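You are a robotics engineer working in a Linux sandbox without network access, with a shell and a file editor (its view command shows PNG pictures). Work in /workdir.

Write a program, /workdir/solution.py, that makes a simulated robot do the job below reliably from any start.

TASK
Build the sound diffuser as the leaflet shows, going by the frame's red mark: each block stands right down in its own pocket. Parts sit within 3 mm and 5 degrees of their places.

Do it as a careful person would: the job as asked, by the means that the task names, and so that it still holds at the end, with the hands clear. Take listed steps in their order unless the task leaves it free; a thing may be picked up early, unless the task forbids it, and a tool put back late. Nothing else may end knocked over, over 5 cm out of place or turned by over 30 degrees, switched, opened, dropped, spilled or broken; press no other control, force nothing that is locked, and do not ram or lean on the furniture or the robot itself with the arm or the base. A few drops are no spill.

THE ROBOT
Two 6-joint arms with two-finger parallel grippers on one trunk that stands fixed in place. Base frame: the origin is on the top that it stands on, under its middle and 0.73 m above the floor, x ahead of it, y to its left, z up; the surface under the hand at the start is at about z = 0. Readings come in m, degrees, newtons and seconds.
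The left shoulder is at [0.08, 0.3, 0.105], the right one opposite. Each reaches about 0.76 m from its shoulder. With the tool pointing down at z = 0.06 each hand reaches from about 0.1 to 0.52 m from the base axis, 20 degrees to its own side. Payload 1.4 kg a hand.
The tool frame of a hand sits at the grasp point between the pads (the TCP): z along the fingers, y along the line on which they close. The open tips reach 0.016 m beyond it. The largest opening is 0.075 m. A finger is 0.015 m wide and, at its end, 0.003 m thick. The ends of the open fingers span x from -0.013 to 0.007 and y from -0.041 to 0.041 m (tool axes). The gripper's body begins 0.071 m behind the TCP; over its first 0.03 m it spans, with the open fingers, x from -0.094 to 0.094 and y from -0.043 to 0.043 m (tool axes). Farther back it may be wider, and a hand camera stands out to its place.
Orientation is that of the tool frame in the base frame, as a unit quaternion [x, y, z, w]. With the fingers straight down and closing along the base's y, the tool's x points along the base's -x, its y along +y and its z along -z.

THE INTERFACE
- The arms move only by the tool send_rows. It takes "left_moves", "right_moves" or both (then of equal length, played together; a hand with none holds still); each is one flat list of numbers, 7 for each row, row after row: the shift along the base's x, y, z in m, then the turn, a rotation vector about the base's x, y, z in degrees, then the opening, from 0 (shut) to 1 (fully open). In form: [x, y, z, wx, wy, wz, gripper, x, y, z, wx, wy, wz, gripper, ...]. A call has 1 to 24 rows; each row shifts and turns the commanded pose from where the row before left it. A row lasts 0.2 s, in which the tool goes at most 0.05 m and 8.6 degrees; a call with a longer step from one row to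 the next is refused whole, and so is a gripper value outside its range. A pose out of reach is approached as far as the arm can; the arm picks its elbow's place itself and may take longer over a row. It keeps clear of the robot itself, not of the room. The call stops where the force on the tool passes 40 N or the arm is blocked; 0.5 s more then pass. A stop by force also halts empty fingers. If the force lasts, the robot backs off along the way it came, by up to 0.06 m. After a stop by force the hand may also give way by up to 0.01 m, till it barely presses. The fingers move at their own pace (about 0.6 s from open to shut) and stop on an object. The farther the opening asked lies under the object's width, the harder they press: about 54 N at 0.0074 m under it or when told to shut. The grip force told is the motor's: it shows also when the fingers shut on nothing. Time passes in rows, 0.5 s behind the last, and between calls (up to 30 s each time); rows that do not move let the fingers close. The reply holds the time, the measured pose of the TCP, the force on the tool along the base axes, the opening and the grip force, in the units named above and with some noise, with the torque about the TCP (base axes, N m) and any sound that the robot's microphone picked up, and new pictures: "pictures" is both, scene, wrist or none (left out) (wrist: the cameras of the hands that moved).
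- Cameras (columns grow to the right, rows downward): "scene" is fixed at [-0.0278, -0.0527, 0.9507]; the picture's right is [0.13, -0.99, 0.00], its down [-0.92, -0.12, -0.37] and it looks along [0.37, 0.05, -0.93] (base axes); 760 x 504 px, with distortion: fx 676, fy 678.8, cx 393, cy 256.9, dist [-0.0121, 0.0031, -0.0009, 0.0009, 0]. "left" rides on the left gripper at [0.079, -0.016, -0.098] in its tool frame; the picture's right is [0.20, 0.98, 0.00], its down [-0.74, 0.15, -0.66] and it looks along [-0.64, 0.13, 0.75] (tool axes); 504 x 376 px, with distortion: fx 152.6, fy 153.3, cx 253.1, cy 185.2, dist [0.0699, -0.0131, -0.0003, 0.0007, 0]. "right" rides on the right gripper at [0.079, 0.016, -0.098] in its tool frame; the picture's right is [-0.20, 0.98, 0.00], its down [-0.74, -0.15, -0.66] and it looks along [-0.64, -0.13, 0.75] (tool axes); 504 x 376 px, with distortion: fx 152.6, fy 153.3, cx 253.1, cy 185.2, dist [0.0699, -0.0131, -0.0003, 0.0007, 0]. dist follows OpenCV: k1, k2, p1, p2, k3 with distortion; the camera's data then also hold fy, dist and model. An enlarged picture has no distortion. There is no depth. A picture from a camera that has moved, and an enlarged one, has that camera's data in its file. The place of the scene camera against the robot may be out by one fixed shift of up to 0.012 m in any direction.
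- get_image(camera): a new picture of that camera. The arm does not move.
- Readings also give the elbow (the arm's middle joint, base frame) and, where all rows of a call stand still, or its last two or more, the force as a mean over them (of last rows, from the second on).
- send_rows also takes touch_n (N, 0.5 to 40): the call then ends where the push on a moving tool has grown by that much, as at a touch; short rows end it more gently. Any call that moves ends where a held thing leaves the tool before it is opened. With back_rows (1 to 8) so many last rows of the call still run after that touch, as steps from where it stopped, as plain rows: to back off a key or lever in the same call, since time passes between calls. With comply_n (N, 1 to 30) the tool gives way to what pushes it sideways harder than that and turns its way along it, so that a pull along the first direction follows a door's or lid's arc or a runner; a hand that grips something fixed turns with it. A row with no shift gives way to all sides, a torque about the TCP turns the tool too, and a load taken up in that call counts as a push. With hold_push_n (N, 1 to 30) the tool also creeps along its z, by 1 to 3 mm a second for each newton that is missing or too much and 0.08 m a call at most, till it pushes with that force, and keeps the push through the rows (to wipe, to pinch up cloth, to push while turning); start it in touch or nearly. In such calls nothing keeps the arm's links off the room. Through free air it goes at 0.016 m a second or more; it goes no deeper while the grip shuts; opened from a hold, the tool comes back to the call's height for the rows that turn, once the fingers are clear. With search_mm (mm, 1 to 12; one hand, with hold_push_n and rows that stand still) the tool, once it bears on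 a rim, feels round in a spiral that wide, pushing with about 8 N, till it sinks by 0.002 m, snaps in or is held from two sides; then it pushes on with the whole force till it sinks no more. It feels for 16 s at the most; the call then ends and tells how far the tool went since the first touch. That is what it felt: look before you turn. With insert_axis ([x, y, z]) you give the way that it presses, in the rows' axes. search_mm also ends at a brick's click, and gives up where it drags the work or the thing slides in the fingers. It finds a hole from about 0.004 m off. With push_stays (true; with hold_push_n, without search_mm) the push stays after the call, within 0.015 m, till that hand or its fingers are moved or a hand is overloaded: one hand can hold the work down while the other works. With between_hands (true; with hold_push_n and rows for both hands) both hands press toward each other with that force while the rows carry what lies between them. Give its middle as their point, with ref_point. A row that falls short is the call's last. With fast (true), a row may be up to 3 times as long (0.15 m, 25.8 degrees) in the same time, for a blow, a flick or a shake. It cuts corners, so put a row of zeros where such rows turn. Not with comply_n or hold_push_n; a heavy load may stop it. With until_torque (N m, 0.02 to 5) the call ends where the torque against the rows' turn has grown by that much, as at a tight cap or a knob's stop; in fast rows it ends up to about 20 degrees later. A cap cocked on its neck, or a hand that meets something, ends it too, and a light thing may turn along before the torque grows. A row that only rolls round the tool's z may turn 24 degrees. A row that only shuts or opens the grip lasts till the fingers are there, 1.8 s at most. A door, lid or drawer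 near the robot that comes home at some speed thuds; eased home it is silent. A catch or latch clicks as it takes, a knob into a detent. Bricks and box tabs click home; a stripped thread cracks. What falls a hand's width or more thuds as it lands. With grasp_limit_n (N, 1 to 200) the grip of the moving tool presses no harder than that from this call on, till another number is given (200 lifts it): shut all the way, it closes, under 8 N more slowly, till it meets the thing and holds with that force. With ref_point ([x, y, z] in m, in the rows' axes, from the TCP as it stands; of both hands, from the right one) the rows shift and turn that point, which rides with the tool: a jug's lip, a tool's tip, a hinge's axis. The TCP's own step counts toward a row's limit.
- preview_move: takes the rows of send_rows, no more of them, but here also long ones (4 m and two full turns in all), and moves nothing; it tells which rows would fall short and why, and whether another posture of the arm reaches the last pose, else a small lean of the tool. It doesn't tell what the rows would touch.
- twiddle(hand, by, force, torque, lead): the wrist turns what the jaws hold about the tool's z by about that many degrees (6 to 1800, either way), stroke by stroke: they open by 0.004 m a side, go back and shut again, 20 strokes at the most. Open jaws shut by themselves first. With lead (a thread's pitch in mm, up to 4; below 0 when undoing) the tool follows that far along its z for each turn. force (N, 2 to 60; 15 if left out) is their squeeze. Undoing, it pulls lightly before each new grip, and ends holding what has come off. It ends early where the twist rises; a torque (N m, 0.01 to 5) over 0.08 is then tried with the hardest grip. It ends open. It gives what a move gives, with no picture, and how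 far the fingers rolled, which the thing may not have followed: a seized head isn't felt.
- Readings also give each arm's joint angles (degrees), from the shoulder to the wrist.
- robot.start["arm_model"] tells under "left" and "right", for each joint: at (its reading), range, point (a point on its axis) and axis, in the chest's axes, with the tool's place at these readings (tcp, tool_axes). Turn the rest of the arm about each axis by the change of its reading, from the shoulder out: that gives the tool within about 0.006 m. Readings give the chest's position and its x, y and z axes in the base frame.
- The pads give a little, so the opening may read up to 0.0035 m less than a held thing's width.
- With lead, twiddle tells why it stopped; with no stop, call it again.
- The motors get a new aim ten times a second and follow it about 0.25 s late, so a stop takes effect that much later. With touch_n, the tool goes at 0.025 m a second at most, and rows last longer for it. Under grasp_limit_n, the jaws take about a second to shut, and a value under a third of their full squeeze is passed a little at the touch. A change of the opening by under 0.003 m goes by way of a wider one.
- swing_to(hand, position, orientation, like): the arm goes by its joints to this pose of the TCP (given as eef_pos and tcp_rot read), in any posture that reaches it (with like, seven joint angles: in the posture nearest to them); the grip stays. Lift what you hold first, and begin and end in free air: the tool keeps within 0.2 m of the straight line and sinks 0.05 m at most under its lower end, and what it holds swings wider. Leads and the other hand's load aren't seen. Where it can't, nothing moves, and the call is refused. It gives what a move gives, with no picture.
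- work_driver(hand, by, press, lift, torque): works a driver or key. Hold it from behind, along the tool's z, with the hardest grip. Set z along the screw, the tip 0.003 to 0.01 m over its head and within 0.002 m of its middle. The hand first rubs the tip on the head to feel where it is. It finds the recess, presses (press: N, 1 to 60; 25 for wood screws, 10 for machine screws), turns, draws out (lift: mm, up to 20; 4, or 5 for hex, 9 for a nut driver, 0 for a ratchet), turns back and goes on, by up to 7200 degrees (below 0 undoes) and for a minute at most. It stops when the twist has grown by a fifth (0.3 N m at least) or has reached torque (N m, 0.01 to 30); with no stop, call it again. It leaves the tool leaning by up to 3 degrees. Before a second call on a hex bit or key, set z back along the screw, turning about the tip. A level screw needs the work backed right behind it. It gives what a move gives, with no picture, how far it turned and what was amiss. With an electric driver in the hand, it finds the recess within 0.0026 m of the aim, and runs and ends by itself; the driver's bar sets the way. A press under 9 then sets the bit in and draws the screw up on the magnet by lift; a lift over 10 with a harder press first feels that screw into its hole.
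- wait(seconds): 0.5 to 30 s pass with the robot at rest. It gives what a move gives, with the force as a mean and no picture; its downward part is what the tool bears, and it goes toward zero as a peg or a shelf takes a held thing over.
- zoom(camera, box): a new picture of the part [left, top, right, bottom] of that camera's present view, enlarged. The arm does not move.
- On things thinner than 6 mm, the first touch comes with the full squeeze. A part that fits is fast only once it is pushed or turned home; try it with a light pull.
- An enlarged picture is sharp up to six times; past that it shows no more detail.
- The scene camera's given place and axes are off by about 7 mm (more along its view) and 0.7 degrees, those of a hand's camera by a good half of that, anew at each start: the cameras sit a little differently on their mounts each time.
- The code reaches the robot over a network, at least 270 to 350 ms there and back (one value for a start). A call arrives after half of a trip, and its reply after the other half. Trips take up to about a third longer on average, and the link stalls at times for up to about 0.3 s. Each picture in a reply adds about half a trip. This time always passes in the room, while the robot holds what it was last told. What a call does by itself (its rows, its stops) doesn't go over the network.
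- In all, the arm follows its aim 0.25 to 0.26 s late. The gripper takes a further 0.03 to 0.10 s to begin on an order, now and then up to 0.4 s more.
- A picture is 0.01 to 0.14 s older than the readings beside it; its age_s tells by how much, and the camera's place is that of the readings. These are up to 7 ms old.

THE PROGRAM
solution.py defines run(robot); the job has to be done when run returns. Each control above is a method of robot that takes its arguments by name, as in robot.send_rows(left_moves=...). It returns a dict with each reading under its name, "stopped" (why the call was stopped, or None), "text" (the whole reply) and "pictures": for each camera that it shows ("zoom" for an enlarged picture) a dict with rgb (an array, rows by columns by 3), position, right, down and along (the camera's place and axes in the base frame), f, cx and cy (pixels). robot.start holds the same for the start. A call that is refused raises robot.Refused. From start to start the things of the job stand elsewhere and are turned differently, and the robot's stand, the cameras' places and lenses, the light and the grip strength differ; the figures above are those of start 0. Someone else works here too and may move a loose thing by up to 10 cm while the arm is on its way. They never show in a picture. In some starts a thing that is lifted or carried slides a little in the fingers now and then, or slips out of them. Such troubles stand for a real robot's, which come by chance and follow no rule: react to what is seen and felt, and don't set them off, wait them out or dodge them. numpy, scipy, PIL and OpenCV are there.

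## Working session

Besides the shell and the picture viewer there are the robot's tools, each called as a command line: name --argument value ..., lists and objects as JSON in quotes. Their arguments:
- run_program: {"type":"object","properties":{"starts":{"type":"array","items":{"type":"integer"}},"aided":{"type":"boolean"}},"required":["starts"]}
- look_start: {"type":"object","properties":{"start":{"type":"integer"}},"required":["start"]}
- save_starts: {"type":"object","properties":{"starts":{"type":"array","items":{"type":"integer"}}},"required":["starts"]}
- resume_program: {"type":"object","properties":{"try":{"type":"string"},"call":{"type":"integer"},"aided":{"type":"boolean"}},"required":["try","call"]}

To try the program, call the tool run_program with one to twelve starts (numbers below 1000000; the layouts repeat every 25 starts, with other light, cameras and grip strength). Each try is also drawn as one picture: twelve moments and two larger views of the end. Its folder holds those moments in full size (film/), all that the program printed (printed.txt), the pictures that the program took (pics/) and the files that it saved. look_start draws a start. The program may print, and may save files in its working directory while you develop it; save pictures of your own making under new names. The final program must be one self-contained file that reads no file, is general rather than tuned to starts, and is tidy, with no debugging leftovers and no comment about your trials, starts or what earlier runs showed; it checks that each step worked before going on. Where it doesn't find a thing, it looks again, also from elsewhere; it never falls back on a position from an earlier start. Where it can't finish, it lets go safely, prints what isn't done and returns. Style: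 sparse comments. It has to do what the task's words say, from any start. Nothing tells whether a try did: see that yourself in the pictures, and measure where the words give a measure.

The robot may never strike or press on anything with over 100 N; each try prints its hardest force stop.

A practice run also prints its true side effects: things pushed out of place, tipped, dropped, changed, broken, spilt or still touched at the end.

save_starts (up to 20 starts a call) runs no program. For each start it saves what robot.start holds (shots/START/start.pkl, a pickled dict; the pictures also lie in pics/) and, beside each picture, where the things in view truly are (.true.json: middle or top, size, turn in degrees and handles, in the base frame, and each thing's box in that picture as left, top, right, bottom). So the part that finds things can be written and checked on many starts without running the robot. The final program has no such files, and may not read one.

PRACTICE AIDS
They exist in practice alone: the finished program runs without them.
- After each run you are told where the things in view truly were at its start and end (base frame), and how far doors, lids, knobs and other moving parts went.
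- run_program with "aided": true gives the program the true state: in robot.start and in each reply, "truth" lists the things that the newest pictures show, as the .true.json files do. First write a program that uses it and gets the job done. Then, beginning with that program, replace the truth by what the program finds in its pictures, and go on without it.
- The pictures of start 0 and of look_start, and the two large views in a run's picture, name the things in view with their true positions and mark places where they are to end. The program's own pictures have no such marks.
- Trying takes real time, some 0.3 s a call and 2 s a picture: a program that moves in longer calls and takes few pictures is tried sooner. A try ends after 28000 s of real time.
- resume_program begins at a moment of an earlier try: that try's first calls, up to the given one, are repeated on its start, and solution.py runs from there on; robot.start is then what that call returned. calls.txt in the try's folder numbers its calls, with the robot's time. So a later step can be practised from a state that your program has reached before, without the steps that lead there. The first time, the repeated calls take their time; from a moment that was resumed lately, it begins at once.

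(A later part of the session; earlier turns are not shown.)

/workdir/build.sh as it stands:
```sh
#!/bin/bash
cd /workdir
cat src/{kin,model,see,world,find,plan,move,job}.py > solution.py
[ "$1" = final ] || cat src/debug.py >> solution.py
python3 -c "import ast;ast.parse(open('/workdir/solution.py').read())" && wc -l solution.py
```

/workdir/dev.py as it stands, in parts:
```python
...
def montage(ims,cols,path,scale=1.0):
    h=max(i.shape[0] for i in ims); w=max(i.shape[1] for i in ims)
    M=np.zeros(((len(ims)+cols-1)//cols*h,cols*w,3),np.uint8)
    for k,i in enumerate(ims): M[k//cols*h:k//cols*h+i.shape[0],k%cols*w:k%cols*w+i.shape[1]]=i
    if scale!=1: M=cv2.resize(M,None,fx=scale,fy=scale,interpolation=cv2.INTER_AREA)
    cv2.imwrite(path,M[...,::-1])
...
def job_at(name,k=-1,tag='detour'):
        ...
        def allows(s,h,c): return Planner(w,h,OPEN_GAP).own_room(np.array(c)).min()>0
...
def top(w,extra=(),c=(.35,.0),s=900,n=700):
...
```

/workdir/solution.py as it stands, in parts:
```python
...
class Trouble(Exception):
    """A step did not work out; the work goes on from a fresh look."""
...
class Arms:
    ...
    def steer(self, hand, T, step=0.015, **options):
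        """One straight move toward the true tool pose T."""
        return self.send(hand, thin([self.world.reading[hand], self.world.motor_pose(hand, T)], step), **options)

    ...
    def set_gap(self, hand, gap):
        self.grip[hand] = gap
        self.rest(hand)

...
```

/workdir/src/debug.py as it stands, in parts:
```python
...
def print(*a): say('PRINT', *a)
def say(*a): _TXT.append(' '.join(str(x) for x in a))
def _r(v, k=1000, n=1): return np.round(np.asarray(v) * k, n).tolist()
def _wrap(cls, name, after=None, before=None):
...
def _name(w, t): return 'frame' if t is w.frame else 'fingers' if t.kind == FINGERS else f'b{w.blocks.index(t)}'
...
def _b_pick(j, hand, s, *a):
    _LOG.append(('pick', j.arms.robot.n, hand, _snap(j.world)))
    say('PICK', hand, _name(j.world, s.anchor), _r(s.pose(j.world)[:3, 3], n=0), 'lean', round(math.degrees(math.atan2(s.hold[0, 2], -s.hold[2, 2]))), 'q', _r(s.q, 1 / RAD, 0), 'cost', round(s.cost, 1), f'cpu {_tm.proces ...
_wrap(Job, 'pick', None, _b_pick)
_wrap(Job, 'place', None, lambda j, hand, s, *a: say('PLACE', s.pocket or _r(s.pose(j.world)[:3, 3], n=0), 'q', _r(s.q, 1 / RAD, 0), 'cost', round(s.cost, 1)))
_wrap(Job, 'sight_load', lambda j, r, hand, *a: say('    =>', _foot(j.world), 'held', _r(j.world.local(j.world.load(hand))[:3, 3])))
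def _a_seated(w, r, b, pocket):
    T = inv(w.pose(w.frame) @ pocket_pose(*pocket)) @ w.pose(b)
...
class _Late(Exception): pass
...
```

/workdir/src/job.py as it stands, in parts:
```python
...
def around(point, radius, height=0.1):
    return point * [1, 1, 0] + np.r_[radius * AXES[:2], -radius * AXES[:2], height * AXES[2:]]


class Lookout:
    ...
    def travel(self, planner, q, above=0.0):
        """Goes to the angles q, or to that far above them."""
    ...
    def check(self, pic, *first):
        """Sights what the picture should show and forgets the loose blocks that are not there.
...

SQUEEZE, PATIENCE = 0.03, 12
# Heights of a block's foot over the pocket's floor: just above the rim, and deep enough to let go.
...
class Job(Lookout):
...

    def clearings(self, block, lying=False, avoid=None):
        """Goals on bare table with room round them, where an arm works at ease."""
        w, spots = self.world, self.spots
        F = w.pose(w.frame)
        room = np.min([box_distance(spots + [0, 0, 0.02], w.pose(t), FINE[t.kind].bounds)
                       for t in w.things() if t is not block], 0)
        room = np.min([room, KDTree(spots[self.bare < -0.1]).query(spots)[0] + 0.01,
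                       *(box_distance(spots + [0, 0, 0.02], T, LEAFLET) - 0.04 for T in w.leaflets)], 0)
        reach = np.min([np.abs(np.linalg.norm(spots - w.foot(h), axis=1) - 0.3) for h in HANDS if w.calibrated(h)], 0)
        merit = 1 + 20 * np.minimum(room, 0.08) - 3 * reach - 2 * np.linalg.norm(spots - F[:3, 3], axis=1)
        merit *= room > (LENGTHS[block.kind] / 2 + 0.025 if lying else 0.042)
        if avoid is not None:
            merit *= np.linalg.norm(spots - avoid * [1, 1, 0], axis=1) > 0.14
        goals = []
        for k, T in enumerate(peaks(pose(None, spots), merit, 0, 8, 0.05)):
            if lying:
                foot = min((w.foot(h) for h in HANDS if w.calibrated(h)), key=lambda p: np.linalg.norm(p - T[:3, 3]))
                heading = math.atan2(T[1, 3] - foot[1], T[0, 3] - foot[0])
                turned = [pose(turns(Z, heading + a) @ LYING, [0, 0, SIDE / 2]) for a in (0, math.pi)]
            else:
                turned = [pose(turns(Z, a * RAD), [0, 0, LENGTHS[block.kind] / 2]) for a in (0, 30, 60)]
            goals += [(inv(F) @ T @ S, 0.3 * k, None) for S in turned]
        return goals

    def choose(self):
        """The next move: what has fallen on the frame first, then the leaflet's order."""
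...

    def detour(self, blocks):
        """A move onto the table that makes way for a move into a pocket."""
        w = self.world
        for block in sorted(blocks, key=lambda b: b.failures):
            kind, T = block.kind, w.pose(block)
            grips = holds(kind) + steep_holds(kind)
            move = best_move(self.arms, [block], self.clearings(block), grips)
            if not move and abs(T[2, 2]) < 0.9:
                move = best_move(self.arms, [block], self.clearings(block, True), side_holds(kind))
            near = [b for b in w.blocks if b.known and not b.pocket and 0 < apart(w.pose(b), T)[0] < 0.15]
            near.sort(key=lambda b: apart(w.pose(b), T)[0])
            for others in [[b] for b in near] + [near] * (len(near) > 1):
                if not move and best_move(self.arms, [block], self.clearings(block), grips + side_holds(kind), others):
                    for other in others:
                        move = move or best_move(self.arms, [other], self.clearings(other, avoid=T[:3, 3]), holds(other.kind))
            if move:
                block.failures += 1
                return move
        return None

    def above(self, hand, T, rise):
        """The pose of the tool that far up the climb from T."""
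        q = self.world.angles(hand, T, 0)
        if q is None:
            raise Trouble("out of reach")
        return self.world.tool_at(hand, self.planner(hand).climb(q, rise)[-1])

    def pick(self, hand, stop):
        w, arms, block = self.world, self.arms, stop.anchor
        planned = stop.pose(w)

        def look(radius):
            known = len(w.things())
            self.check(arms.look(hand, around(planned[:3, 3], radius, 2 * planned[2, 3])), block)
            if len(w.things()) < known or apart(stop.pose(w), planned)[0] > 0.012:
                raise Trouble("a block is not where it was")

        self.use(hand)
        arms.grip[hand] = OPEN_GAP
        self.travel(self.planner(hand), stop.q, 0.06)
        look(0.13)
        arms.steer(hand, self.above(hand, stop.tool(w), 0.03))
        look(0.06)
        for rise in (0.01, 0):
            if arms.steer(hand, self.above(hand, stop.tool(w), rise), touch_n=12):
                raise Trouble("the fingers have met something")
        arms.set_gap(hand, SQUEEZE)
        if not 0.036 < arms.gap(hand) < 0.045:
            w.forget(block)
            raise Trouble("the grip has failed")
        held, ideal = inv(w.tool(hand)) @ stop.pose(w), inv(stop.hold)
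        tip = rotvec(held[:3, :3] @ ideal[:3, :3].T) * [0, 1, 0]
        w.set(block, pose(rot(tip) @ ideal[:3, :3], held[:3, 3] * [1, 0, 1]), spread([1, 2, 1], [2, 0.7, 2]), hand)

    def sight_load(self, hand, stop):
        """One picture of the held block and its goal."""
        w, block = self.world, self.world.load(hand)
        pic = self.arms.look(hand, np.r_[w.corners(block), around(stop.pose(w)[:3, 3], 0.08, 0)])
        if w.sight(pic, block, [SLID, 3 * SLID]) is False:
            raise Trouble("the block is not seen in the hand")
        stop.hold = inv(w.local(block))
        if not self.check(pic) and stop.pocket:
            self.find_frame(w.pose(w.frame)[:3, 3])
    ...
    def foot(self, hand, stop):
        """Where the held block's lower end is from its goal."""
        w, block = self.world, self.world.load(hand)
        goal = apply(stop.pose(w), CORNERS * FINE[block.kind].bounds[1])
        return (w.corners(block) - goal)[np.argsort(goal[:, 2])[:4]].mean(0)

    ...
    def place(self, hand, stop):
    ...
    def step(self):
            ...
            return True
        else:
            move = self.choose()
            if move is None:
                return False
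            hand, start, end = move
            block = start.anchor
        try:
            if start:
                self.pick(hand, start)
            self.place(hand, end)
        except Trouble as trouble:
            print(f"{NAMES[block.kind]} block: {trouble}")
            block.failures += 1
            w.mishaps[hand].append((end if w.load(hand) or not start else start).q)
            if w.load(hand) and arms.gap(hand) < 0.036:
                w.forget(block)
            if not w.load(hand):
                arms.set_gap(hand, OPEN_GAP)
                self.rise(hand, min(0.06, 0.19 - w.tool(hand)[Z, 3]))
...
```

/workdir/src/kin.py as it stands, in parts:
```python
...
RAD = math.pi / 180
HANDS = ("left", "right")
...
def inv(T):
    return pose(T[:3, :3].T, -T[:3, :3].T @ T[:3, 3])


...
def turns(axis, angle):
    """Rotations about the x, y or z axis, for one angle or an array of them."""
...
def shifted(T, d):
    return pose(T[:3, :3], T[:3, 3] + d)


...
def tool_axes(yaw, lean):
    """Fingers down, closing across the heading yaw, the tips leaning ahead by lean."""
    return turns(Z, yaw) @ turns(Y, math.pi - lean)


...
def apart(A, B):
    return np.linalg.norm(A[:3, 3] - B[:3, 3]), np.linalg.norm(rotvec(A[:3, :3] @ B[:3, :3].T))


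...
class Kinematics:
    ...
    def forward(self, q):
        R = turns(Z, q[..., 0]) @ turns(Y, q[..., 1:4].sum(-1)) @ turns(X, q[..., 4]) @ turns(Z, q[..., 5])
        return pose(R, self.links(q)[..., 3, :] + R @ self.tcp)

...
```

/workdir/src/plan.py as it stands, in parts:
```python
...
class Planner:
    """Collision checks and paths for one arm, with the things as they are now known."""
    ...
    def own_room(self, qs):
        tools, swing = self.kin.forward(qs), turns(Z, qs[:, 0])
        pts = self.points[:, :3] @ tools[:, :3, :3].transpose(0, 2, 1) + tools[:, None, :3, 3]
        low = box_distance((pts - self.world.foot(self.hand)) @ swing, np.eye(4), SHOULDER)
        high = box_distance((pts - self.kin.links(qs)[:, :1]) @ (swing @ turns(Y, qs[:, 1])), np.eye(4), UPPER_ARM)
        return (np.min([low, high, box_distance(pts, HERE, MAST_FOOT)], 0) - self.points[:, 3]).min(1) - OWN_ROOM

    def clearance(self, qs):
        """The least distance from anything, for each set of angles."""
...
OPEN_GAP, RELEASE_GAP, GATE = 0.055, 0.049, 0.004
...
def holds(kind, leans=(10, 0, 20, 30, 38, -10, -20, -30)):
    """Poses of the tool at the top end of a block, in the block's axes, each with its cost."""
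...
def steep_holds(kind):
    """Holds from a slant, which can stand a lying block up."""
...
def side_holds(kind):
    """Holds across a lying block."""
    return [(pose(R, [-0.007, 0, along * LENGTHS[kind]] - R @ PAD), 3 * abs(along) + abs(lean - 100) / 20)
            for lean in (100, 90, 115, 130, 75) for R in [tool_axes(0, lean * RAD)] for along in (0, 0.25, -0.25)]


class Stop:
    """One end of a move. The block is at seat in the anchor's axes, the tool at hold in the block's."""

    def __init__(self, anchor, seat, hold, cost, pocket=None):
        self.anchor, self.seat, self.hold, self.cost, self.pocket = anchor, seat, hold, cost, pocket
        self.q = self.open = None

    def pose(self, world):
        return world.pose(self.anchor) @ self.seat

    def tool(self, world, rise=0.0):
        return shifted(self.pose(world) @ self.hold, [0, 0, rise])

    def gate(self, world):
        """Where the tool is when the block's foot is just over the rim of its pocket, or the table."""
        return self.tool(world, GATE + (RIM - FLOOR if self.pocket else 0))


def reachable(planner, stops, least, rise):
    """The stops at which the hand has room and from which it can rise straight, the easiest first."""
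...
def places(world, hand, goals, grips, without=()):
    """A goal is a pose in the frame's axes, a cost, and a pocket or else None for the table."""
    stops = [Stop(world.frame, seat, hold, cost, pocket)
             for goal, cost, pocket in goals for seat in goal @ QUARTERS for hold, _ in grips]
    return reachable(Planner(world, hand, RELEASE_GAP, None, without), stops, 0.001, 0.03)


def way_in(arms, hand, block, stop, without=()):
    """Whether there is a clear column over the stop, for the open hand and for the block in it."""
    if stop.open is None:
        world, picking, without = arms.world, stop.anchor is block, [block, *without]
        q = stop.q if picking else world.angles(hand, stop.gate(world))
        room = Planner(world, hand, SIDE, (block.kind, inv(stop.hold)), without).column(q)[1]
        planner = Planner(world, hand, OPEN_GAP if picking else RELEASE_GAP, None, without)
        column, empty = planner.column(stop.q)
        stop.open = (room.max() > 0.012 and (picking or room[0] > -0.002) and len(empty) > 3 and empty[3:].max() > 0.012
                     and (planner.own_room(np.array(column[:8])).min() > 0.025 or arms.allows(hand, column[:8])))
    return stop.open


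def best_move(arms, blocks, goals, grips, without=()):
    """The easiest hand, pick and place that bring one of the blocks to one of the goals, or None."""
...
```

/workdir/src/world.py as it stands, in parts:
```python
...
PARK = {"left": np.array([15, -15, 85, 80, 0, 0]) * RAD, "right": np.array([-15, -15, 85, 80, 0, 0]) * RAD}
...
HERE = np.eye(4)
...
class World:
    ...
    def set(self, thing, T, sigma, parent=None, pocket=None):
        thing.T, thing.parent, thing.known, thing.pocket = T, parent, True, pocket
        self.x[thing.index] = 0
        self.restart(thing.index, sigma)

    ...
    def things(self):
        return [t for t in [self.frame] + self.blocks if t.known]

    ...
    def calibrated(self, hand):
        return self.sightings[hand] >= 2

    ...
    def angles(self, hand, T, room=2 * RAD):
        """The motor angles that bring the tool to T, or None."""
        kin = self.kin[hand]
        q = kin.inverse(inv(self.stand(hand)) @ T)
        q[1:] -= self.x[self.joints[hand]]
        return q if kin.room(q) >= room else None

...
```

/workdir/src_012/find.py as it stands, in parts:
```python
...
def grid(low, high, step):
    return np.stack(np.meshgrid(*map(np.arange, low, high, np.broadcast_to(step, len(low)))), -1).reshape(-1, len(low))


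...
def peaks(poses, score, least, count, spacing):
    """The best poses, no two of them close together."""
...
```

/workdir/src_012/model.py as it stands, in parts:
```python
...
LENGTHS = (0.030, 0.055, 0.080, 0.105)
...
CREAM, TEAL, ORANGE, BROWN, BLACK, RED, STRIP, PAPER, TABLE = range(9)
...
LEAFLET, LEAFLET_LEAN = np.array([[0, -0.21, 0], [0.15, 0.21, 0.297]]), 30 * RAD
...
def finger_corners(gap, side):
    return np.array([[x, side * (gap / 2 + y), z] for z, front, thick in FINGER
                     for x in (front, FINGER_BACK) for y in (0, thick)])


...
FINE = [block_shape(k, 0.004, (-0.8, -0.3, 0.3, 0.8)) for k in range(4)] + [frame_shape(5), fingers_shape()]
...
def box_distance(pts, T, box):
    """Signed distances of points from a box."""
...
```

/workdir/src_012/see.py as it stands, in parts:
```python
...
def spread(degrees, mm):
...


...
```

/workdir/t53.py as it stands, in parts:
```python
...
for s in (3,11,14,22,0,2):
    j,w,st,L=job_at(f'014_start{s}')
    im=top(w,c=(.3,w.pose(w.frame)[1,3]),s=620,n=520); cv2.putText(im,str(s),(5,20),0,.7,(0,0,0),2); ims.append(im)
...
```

View /workdir/m.png

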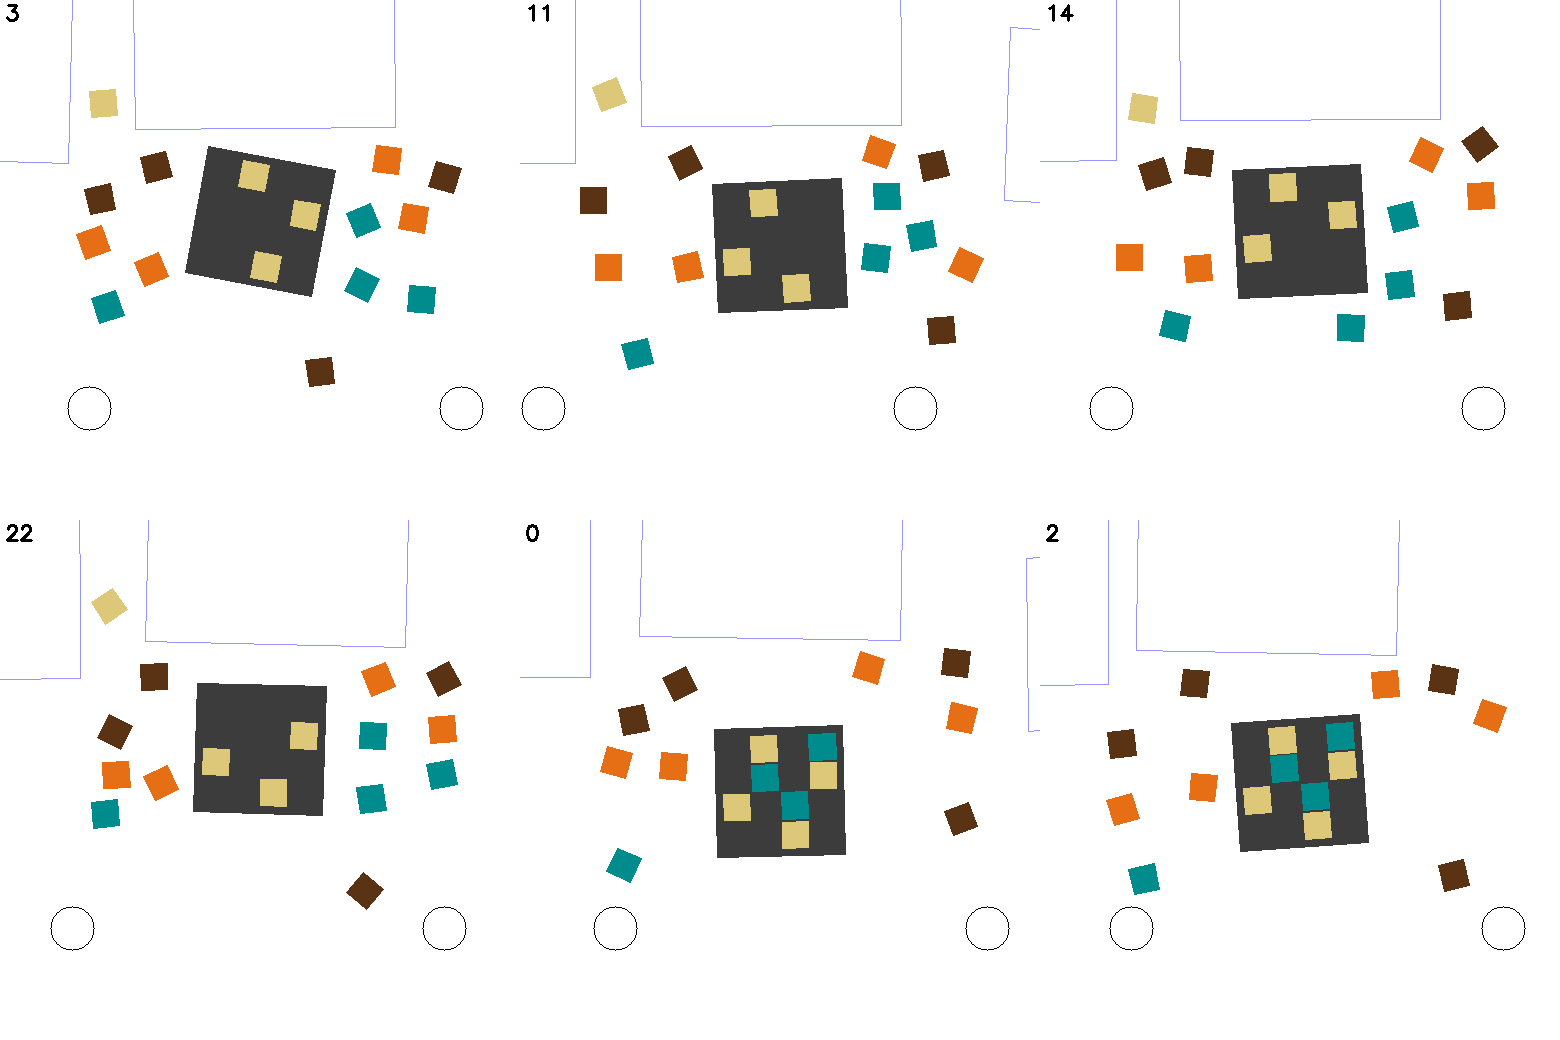

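```bash
cd /workdir && ls *.png | head -50; ls start0/pics; ls runs/014_start3 runs/014_start3/film; ls runs/001* | head -30
```

```text
m.png
000_left.json
000_left.png
000_right.json
000_right.png
000_scene.json
000_scene.png
runs/014_start3:
calls.txt
film
film.png
log.pkl
log.txt
pics
printed.txt
solution.py

runs/014_start3/film:
00_0s.png
01_6s.png
02_30s.png
03_41s.png
04_58s.png
05_74s.png
06_100s.png
07_114s.png
08_127s.png
09_142s.png
10_172s.png
11_187s.pngls: cannot access 'runs/001*': No such file or directory
```

View /workdir/start0/pics/000_scene.png

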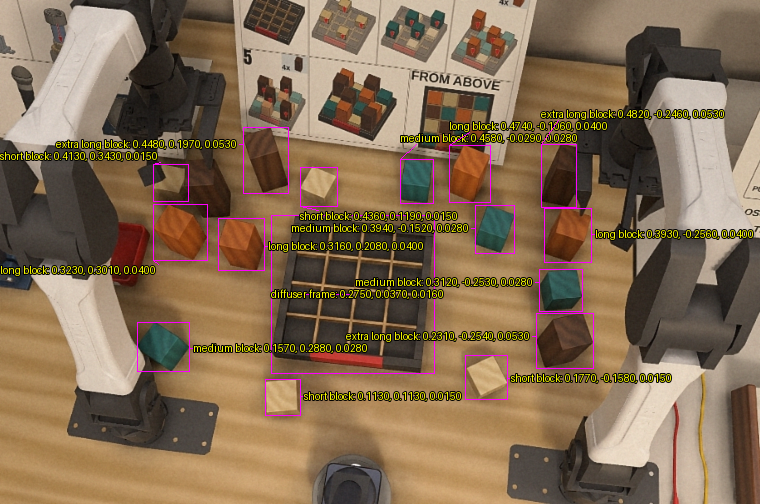

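```bash
cd /workdir && cp -r src src_014 && python3 - <<'E'
import re
p=open('src/plan.py').read()
p=p.replace('''class Stop:''','''def presses(block, point):
    """Poses of the shut fingers with a corner of their tips on a point, in the axes of a block at that pose."""
    yaw, tilt, lean = grid([0, -30, -49], [360, 31, 50], [15, 15, 14]).T * RAD
    R = turns(Z, yaw) @ turns(X, tilt) @ tool_axes(0, lean)
    tips = R @ finger_corners(0, 1)[:4:2].T
    lowest = tips[np.arange(len(R)), :, tips[:, Z].argmin(1)]
    return zip(inv(block) @ pose(R, point - lowest), lean ** 2 + 2 * tilt ** 2)


class Stop:''')
p+='''

def best_slide(arms, block, goals, without=()):
    """A hand, a press on the block's top and an end that slide it to where it can be gripped, or None."""
    world, T, without = arms.world, arms.world.pose(block), [block, *without]
    for hand in sorted(filter(world.calibrated, HANDS), key=world.parked):
        planner, shifts = Planner(world, hand, 0, None, without), []
        for end in places(world, hand, goals, holds(block.kind), without):
            shift = end.pose(world)[:3, 3] - T[:3, 3]
            if len(shifts) > 7 or any(np.allclose(shift, other) for other in shifts):
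                continue
            shifts.append(shift)
            point = T[:3, 3] * [1, 1, 2] - 0.008 * shift / np.linalg.norm(shift)
            for start in reachable(planner, [Stop(block, HERE, *press) for press in presses(T, point)], 0.01, 0.02)[:12]:
                tool = start.tool(world)
                path = [world.angles(hand, shifted(tool, t * shift), 4 * RAD) for t in np.linspace(0, 1, 12)]
                if any(q is None for q in path):
                    continue
                room = Planner(world, hand, 0, (block.kind, inv(tool) @ shifted(T, [0, 0, 0.012])), without).clearance(path)
                if room.min() > min(0.008, room[0] - 0.001) and all(open_above(arms, planner, path[k]) for k in (0, -1)):
                    return hand, start, end
    return None
'''
p=p.replace('''def way_in(''','''def open_above(arms, planner, q):
    """Whether the empty hand can come straight down to these angles."""
    column, room = planner.column(q)
    return (len(room) > 3 and room[3:].max() > 0.012
            and (planner.own_room(np.array(column[:8])).min() > 0.025 or arms.allows(planner.hand, column[:8])))


def way_in(''')
old=p[p.index("        column, empty = planner.column(stop.q)"):p.index("    return stop.open")]
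p=p.replace(old,"        stop.open = room.max() > 0.012 and (picking or room[0] > -0.002) and open_above(arms, planner, stop.q)\n")
open('src/plan.py','w').write(p)

j=open('src/job.py').read()
old=j[j.index("    def clearings("):j.index("        goals = []\n")]
new='''    def table_map(self, without):
        """For each spot of the table, the room round it and how well it suits as a place to put a block."""
        w, spots = self.world, self.spots
        room = np.min([box_distance(spots + [0, 0, 0.02], w.pose(t), FINE[t.kind].bounds)
                       for t in w.things() if t not in without], 0)
        room = np.min([room, KDTree(spots[self.bare < -0.1]).query(spots)[0] + 0.01,
                       *(box_distance(spots + [0, 0, 0.02], T, LEAFLET) - 0.04 for T in w.leaflets)], 0)
        reach = np.min([np.abs(np.linalg.norm(spots - w.foot(h), axis=1) - 0.3) for h in HANDS if w.calibrated(h)], 0)
        return room, 1 + 20 * np.minimum(room, 0.08) - 3 * reach - 2 * np.linalg.norm(spots - w.pose(w.frame)[:3, 3], axis=1)

    def slides(self, block, without=()):
        """Goals on bare table within a short slide of the block."""
        T, (room, merit) = self.world.pose(block), self.table_map([block, *without])
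        distance = np.linalg.norm(self.spots - T[:3, 3] * [1, 1, 0], axis=1)
        merit = (2 + merit - 10 * distance) * (room > 0.025) * (distance > 0.045) * (distance < 0.135)
        return [(inv(self.world.pose(self.world.frame)) @ pose(T[:3, :3], S[:3, 3] + [0, 0, T[Z, 3]]), 0.1 * k, None)
                for k, S in enumerate(peaks(pose(None, self.spots), merit, 0, 16, 0.025))]

    def clearings(self, block, lying=False, avoid=None):
        """Goals on bare table with room round them, where an arm works at ease."""
        w, spots = self.world, self.spots
        F, (room, merit) = w.pose(w.frame), self.table_map([block])
        merit *= room > (LENGTHS[block.kind] / 2 + 0.025 if lying else 0.042)
        if avoid is not None:
            merit *= np.linalg.norm(spots - avoid * [1, 1, 0], axis=1) > 0.14
'''
j=j.replace(old,new)
old=j[j.index("    def detour("):j.index("    def above(")]
new='''    def way_out(self, block, without=()):
        """A move that takes the block to a better place on the table."""
        kind, T = block.kind, self.world.pose(block)
        move = best_move(self.arms, [block], self.clearings(block), holds(kind) + steep_holds(kind), without)
        if not move and abs(T[2, 2]) < 0.9:
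            move = best_move(self.arms, [block], self.clearings(block, True), side_holds(kind), without)
        if not move and T[Z, 3] < LENGTHS[TEAL] / 2 + 0.003 and np.abs(T[Z, :3]).max() > 0.99:
            move = best_slide(self.arms, block, self.slides(block, without), without)
        return move

    def detour(self, blocks):
        """A move on the table that makes way for a move into a pocket."""
        w = self.world
        for block in sorted(blocks, key=lambda b: b.failures):
            T, move = w.pose(block), self.way_out(block)
            near = [b for b in w.blocks if b.known and not b.pocket and 0 < apart(w.pose(b), T)[0] < 0.22]
            near.sort(key=lambda b: apart(w.pose(b), T)[0])
            if not move and self.way_out(block, near):
                for other in near[::-1]:
                    fewer = [b for b in near if b is not other]
                    if fewer and self.way_out(block, fewer):
                        near = fewer
                for other in near:
                    move = move or best_move(self.arms, [other], self.clearings(other, avoid=T[:3, 3]), holds(other.kind))
            if move:
                block.failures += 1
                return move
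        return None

'''
j=j.replace(old,new)
open('src/job.py','w').write(j)
E
cat > t54.py <<'E'
exec(open('dev.py').read())
ims=[]
for s in (3,11,14,22,0,2,12):
    j,w,st,L=job_at(f'014_start{s}')
    for h in HANDS: w.reading[h]=w.kin[h].forward(PARK[h])
    for k in range(5):
        t=time.time(); m=j.choose()
        if not m: print(s,'none',round(time.time()-t)); break
        h,a,e=m; b=a.anchor; slide=e.hold is not a.hold
        print(s,h,f'b{w.blocks.index(b)}',(w.pose(b)[:3,3]*1000).round(),'->',e.pocket or (e.pose(w)[:3,3]*1000).round(),'slide' if slide else '',(a.q/RAD).round(),'tool z',a.tool(w)[:3,2].round(2),'room',Planner(w,h,0 if slide else OPEN_GAP,None,[b]).clearance([a.q]).round(3),round(time.time()-t,1),'s')
        if e.pocket: break
        w.set(b,e.pose(w),spread(1,1))
    im=top(w,c=(.3,w.pose(w.frame)[1,3]),s=620,n=520); cv2.putText(im,str(s),(5,20),0,.7,(0,0,0),2); ims.append(im)
montage(ims,4,'m.png',.75)
E
python3 t54.py
```

```text
3 left b15 [450. 192.  53.] -> [170.  41.  52.]  [-14.  30.  71.  70.  -5. -30.] tool z [ 0.17  0.04 -0.98] room [0.043] 1.4 s
3 left b12 [398. 283.  52.] -> [390. 201.  52.]  [-4. 15. 91. 70. 10. 72.] tool z [ 0.04 -0.17 -0.98] room [0.013] 1.0 s
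3 left b12 [390. 201.  52.] -> [390. 201.  52.]  [-17.  17.  90.  71.  10.  70.] tool z [-0.   -0.17 -0.98] room [0.048] 1.0 s
3 left b12 [390. 201.  52.] -> [390. 201.  52.]  [-17.  17.  90.  71.  10.  70.] tool z [-0.   -0.17 -0.98] room [0.048] 1.0 s
3 left b12 [390. 201.  52.] -> [390. 201.  52.]  [-17.  17.  90.  71.  10.  70.] tool z [-0.   -0.17 -0.98] room [0.048] 1.0 s
11 left b15 [457.  70.  53.] -> [130. -17.  52.]  [-29.  35.  64.  64.  12.  33.] tool z [ 0.15 -0.31 -0.94] room [0.053] 0.9 s
11 left b0 [566. 194.  15.] -> [450. 163.  15.] slide [-21.  35.  86.  22. -35. -40.] tool z [ 0.65  0.38 -0.66] room [0.016] 0.2 s
11 left b0 [450. 163.  15.] -> [390. 103.  15.]  [-24.  41.  70.  68.   1.  44.] tool z [ 0.  0. -1.] room [0.018] 0.3 s
11 right b0 [390. 103.  15.] -> (1, 3)  [53. 58. 38. 71. 17. 49.] tool z [ 0.34 -0.   -0.94] room [0.016] 0.1 s
14 left b14 [438. 229.  53.] -> [150.  13.  53.]  [-10.  25.  79.  67.  -3. -26.] tool z [ 0.17  0.05 -0.98] room [0.012] 1.3 s
14 left b13 [458. 158.  53.] -> [390. 193.  53.]  [-19.  34.  65.  71.  -0. -12.] tool z [ 0.17 -0.02 -0.98] room [0.058] 0.8 s
14 left b13 [390. 193.  53.] -> [390. 193.  53.]  [-17.  16.  91.  64.  -1. -16.] tool z [ 0.17  0.   -0.98] room [0.06] 1.2 s
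14 left b13 [390. 193.  53.] -> [390. 193.  53.]  [-17.  16.  91.  64.  -1. -16.] tool z [ 0.17  0.   -0.98] room [0.06] 1.4 s
14 left b13 [390. 193.  53.] -> [390. 193.  53.]  [-17.  16.  91.  64.  -1. -16.] tool z [ 0.17  0.   -0.98] room [0.06] 1.4 s
22 left b14 [466. 168.  53.] -> [150.  15.  52.]  [-17.  35.  64.  73.  -2. -19.] tool z [ 0.17  0.   -0.98] room [0.056] 1.1 s
22 left b12 [377. 232.  52.] -> [170. -85.  52.]  [-12.  11.  98.  63.   4.  15.] tool z [ 0.15 -0.08 -0.98] room [0.024] 0.8 s
22 left b0 [580. 241.  15.] -> [450. 215.  15.] slide [-10.  28. 100.   8.   1.  44.] tool z [ 0.7  -0.12 -0.71] room [0.01] 0.2 s
22 left b0 [450. 215.  15.] -> (0, 1)  [-11.  29.  88.  57.  -6. -45.] tool z [ 0.14  0.1  -0.98] room [0.017] 0.1 s
0 left b5 [162. 287.  28.] -> [190. 244.  28.] slide [  2. -26. 137.  75.  14.  51.] tool z [-0.1  -0.27 -0.96] room [0.029] 0.5 s
0 left b5 [190. 244.  28.] -> (3, 0)  [-21. -30. 142.  67. -11. -84.] tool z [ 0.07  0.16 -0.98] room [0.025] 0.1 s
2 left b5 [140. 280.  28.] -> [150. 220.  28.] slide [-25. -33. 140.  74. -16. -37.] tool z [ 0.05  0.28 -0.96] room [0.018] 0.9 s
2 left b5 [150. 220.  28.] -> (3, 0)  [-41. -38. 145.  63.  -8. -50.] tool z [ 0.17  0.04 -0.98] room [0.011] 0.1 s
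12 left b3 [ 58. -79.  15.] -> [ 90. -44.  15.] slide [-92.  26.  88.  67. -21. -94.] tool z [ 0.36 -0.   -0.93] room [0.017] 0.7 s
12 right b3 [ 90. -44.  15.] -> (3, 2)  [ 76.   3. 122.  53.  -3.  65.] tool z [-0. -0. -1.] room [0.013] 0.1 s
```

```bash
cd /workdir && python3 - <<'E'
j=open('src/job.py').read()
j=j.replace("axis=1) > 0.14\n","axis=1) > NEAR + 0.01\n").replace("[0] < 0.22]","[0] < NEAR]").replace("SQUEEZE, PATIENCE = 0.03, 12","SQUEEZE, NEAR, PATIENCE = 0.03, 0.22, 12")
j=j.replace('''    def pick(self, hand, stop):
        w, arms, block = self.world, self.arms, stop.anchor
        planned''','''    def approach(self, hand, stop, gap):
        """Brings the hand close over a block, with two looks at it."""
        w, arms, block = self.world, self.arms, stop.anchor
        planned''')
j=j.replace('''        arms.grip[hand] = OPEN_GAP
        self.travel(self.planner(hand), stop.q, 0.06)''','''        if gap:
            arms.grip[hand] = gap
        else:
            arms.set_gap(hand, gap)
        self.travel(self.planner(hand), stop.q, 0.06)''')
j=j.replace('''        look(0.06)
        for rise in (0.01, 0):''','''        look(0.06)

    def slide(self, hand, start, end):
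        """Presses lightly on a block that cannot be gripped where it is, and draws it over the table."""
        w, arms, block = self.world, self.arms, start.anchor
        self.approach(hand, start, 0)
        if arms.steer(hand, self.above(hand, start.tool(w), 0.01), touch_n=12):
            raise Trouble("the fingers have met something")
        arms.steer(hand, start.tool(w, -0.005), touch_n=6)
        before, shift = w.tool(hand), (end.pose(w) - start.pose(w))[:3, 3] * [1, 1, 0]
        arms.steer(hand, shifted(before, shift), 0.005, hold_push_n=6, insert_axis=[0, 0, -1])
        w.set(block, shifted(w.pose(block), (w.tool(hand) - before)[:3, 3] * [1, 1, 0]), spread([0.1, 0.1, 20], [6, 6, 0.3]))
        self.rise(hand, 0.06)
        self.check(arms.look(hand, around(w.pose(block)[:3, 3], 0.12)), block)
        arms.set_gap(hand, OPEN_GAP)

    def pick(self, hand, stop):
        w, arms, block = self.world, self.arms, stop.anchor
        self.approach(hand, stop, OPEN_GAP)
        for rise in (0.01, 0):''')
j=j.replace('''            if start:
                self.pick(hand, start)
            self.place(hand, end)
''','''            if start and start.hold is not end.hold:
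                self.slide(hand, start, end)
                return True
            if start:
                self.pick(hand, start)
            self.place(hand, end)
''')
open('src/job.py','w').write(j)
d=open('src/debug.py').read()
d=d.replace("_wrap(Job, 'pick', None, _b_pick)","_wrap(Job, 'pick', None, _b_pick)\ndef _a_slide(j, r, hand, s, e):\n    _print('slid', _name(j.world, s.anchor), s.anchor.known, _r(j.world.pose(s.anchor)[:3, 3], n=0), _r(e.pose(j.world)[:3, 3], n=0)); say('SLID', s.anchor.known, _r(j.world.pose(s.anchor)[:3, 3], n=0))\n_wrap(Job, 'slide', _a_slide, lambda j, hand, s, e: (_b_pick(j, hand, s), say('SLIDE to', _r(e.pose(j.world)[:3, 3], n=0))))")
open('src/debug.py','w').write(d)
E
python3 t54.py | cut -c1-150; ./build.sh
cat >> solution.py <<'E'
_sl = Job.slide
def _sl2(j, *a):
    _sl(j, *a); raise _Late()
Job.slide = _sl2
E
```

```text
3 left b15 [450. 192.  53.] -> [170.  41.  52.]  [-14.  30.  71.  70.  -5. -30.] tool z [ 0.17  0.04 -0.98] room [0.043] 1.5 s
3 left b12 [398. 283.  52.] -> [190. 161.  52.]  [ -2.  15.  92.  63.  -3. -16.] tool z [ 0.17  0.04 -0.98] room [0.035] 1.1 s
3 left b0 [553. 278.  15.] -> [430. 241.  15.] slide [-3. 25. 99. 21. 11. 72.] tool z [ 0.54 -0.23 -0.81] room [0.017] 0.2 s
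3 left b0 [430. 241.  15.] -> (2, 0)  [ -7.  35.  80.  65.   0. -12.] tool z [ 0.  0. -1.] room [0.018] 0.1 s
11 left b15 [457.  70.  53.] -> [130. -17.  52.]  [-29.  35.  64.  64.  12.  33.] tool z [ 0.15 -0.31 -0.94] room [0.053] 1.0 s
11 left b0 [566. 194.  15.] -> [450. 163.  15.] slide [-21.  35.  86.  22. -35. -40.] tool z [ 0.65  0.38 -0.66] room [0.016] 0.2 s
11 left b0 [450. 163.  15.] -> [390. 103.  15.]  [-24.  41.  70.  68.   1.  44.] tool z [ 0.  0. -1.] room [0.018] 0.3 s
11 right b0 [390. 103.  15.] -> (1, 3)  [53. 58. 38. 71. 17. 49.] tool z [ 0.34 -0.   -0.94] room [0.016] 0.1 s
14 left b14 [438. 229.  53.] -> [150.  13.  53.]  [-10.  25.  79.  67.  -3. -26.] tool z [ 0.17  0.05 -0.98] room [0.012] 1.3 s
14 left b13 [458. 158.  53.] -> [ 90. -67.  53.]  [-19.  34.  65.  71.  -0. -12.] tool z [ 0.17 -0.02 -0.98] room [0.058] 1.0 s
14 left b1 [544. 249.  15.] -> [430. 193.  15.] slide [-17.  38.  79.  49. -19.  89.] tool z [ 0.33  0.28 -0.9 ] room [0.017] 0.3 s
14 left b1 [430. 193.  15.] -> (3, 2)  [-15.  36.  78.  66.   2.  -6.] tool z [ 0. -0. -1.] room [0.018] 0.1 s
22 left b14 [466. 168.  53.] -> [150.  15.  52.]  [-17.  35.  64.  73.  -2. -19.] tool z [ 0.17  0.   -0.98] room [0.056] 1.1 s
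22 left b12 [377. 232.  52.] -> [170. -85.  52.]  [-12.  11.  98.  63.   4.  15.] tool z [ 0.15 -0.08 -0.98] room [0.024] 0.8 s
22 left b0 [580. 241.  15.] -> [450. 215.  15.] slide [-10.  28. 100.   8.   1.  44.] tool z [ 0.7  -0.12 -0.71] room [0.01] 0.2 s
22 left b0 [450. 215.  15.] -> (0, 1)  [-11.  29.  88.  57.  -6. -45.] tool z [ 0.14  0.1  -0.98] room [0.017] 0.1 s
0 left b5 [162. 287.  28.] -> [190. 244.  28.] slide [  2. -26. 137.  75.  14.  51.] tool z [-0.1  -0.27 -0.96] room [0.029] 0.5 s
0 left b5 [190. 244.  28.] -> (3, 0)  [-21. -30. 142.  67. -11. -84.] tool z [ 0.07  0.16 -0.98] room [0.025] 0.2 s
2 left b5 [140. 280.  28.] -> [150. 220.  28.] slide [-25. -33. 140.  74. -16. -37.] tool z [ 0.05  0.28 -0.96] room [0.018] 0.9 s
2 left b5 [150. 220.  28.] -> (3, 0)  [-41. -38. 145.  63.  -8. -50.] tool z [ 0.17  0.04 -0.98] room [0.011] 0.1 s
12 left b3 [ 58. -79.  15.] -> [ 90. -44.  15.] slide [-92.  26.  88.  67. -21. -94.] tool z [ 0.36 -0.   -0.93] room [0.017] 0.7 s
12 right b3 [ 90. -44.  15.] -> (3, 2)  [ 76.   3. 122.  53.  -3.  65.] tool z [-0. -0. -1.] room [0.013] 0.1 s
1954 solution.py
```

run_program --starts '[11,0]' --aided true

```text
start 11: the program ran to its end; ended at 254 s after 122 calls; force stops 0; side effects: none; picture: runs/015_start11/film.png
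truly, at the start (base frame, m): diffuser frame middle [0.327, -0.086, 0.016], turned -88.0 degrees; short block middle [0.147, -0.078, 0.015], turned -116.0 degrees; short block middle [0.104, 0.025, 0.015], turned -122.0 degrees; short block middle [0.572, 0.188, 0.015], turned -68.0 degrees; short block middle [0.368, 0.144, 0.015], turned -65.0 degrees; medium block middle [0.406, -0.258, 0.028], turned -89.0 degrees; medium block middle [0.306, -0.24, 0.028], turned -98.0 degrees; medium block middle [0.154, 0.144, 0.028], turned -76.0 degrees; medium block middle [0.341, -0.314, 0.028], turned -80.0 degrees; long block middle [0.476, -0.246, 0.04], turned -110.0 degrees; long block middle [0.294, 0.063, 0.04], turned -79.0 degrees; long block middle [0.294, 0.19, 0.04], turned -90.0 degrees; long block middle [0.294, -0.386, 0.04], turned 155.0 degrees; extra long block middle [0.454, -0.334, 0.053], turned -78.0 degrees; extra long block middle [0.188, -0.345, 0.053], turned -88.0 degrees; extra long block middle [0.462, 0.066, 0.053], turned 26.0 degrees
truly, at the end (base frame, m): diffuser frame middle [0.327, -0.086, 0.016], turned -88.0 degrees; short block middle [0.301, -0.017, 0.033], turned -88.0 degrees; short block middle [0.258, -0.112, 0.033], turned -88.0 degrees; short block middle [0.572, 0.188, 0.015], turned -68.0 degrees; short block middle [0.396, -0.059, 0.033], turned -88.0 degrees; medium block middle [0.406, -0.258, 0.028], turned -89.0 degrees; medium block middle [0.306, -0.24, 0.028], turned -98.0 degrees; medium block middle [0.154, 0.144, 0.028], turned -76.0 degrees; medium block middle [0.341, -0.314, 0.028], turned -80.0 degrees; long block middle [0.476, -0.246, 0.04], turned -110.0 degrees; long block middle [0.294, 0.063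, 0.04], turned -79.0 degrees; long block middle [0.294, 0.19, 0.04], turned -90.0 degrees; long block middle [0.294, -0.386, 0.04], turned 155.0 degrees; extra long block middle [0.454, -0.334, 0.053], turned -78.0 degrees; extra long block middle [0.188, -0.345, 0.053], turned -88.0 degrees; extra long block middle [0.133, -0.018, 0.053], turned -30.0 degrees
slid b0 False [472.0, 165.0, 15.0] [450.0, 164.0, 15.0]
e 1832, in step
    self.slide(hand, start, end)
    ~~~~~~~~~~^^^^^^^^^^^^^^^^^^
  File "solution.py", line 1957, in _sl2
    _sl(j, *a); raise _Late()
                ^^^^^^^^^^^^^
<run_path>._Late

seated 3 calls 122 sim 254.3 real 256 cpu 27 troubles []

start 0: the program ran to its end; ended at 352 s after 191 calls; force stops 0; side effects: none; picture: runs/015_start0/film.png
truly, at the start (base frame, m): diffuser frame middle [0.275, 0.037, 0.016], turned -89.0 degrees; short block middle [0.177, -0.158, 0.015], turned -58.0 degrees; short block middle [0.113, 0.113, 0.015], turned -77.0 degrees; short block middle [0.413, 0.343, 0.015], turned -94.0 degrees; short block middle [0.436, 0.119, 0.015], turned -107.0 degrees; medium block middle [0.458, -0.029, 0.028], turned -91.0 degrees; medium block middle [0.394, -0.152, 0.028], turned -103.0 degrees; medium block middle [0.157, 0.288, 0.028], turned -114.0 degrees; medium block middle [0.312, -0.253, 0.028], turned -77.0 degrees; long block middle [0.474, -0.106, 0.04], turned 72.0 degrees; long block middle [0.316, 0.208, 0.04], turned -95.0 degrees; long block middle [0.323, 0.301, 0.04], turned -107.0 degrees; long block middle [0.393, -0.256, 0.04], turned -102.0 degrees; extra long block middle [0.482, -0.246, 0.053], turned -96.0 degrees; extra long block middle [0.231, -0.254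, 0.053], turned -70.0 degrees; extra long block middle [0.448, 0.197, 0.053], turned 27.0 degrees
truly, at the end (base frame, m): diffuser frame middle [0.275, 0.037, 0.016], turned -89.0 degrees; short block middle [0.3, -0.032, 0.033], turned -89.0 degrees; short block middle [0.249, 0.107, 0.033], turned -179.0 degrees; short block middle [0.345, 0.062, 0.033], turned -89.0 degrees; medium block middle [0.298, 0.061, 0.046], turned -89.0 degrees; medium block middle [0.347, -0.031, 0.046], turned -88.0 degrees; medium block middle [0.155, 0.289, 0.028], turned -114.0 degrees; medium block middle [0.252, 0.013, 0.046], turned -89.0 degrees; long block middle [0.474, -0.106, 0.04], turned 72.0 degrees; long block middle [0.316, 0.208, 0.04], turned -95.0 degrees; long block middle [0.323, 0.301, 0.04], turned -107.0 degrees; long block middle [0.393, -0.256, 0.04], turned -102.0 degrees; extra long block middle [0.482, -0.246, 0.053], turned -96.0 degrees; extra long block middle [0.231, -0.254, 0.053], turned -70.0 degrees; extra long block middle [0.448, 0.197, 0.053], turned 27.0 degrees; extra long block middle [0.391, 0.272, 0.053], turned -79.0 degrees
slid b5 True [164.0, 287.0, 28.0] [190.0, 248.0, 27.0]
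e 1832, in step
    self.slide(hand, start, end)
    ~~~~~~~~~~^^^^^^^^^^^^^^^^^^
  File "solution.py", line 1957, in _sl2
    _sl(j, *a); raise _Late()
                ^^^^^^^^^^^^^
<run_path>._Late

seated 7 calls 191 sim 351.8 real 344 cpu 38 troubles ['medium block: no clear way', 'medium block: no clear way', 'medium block: no clear way']
```

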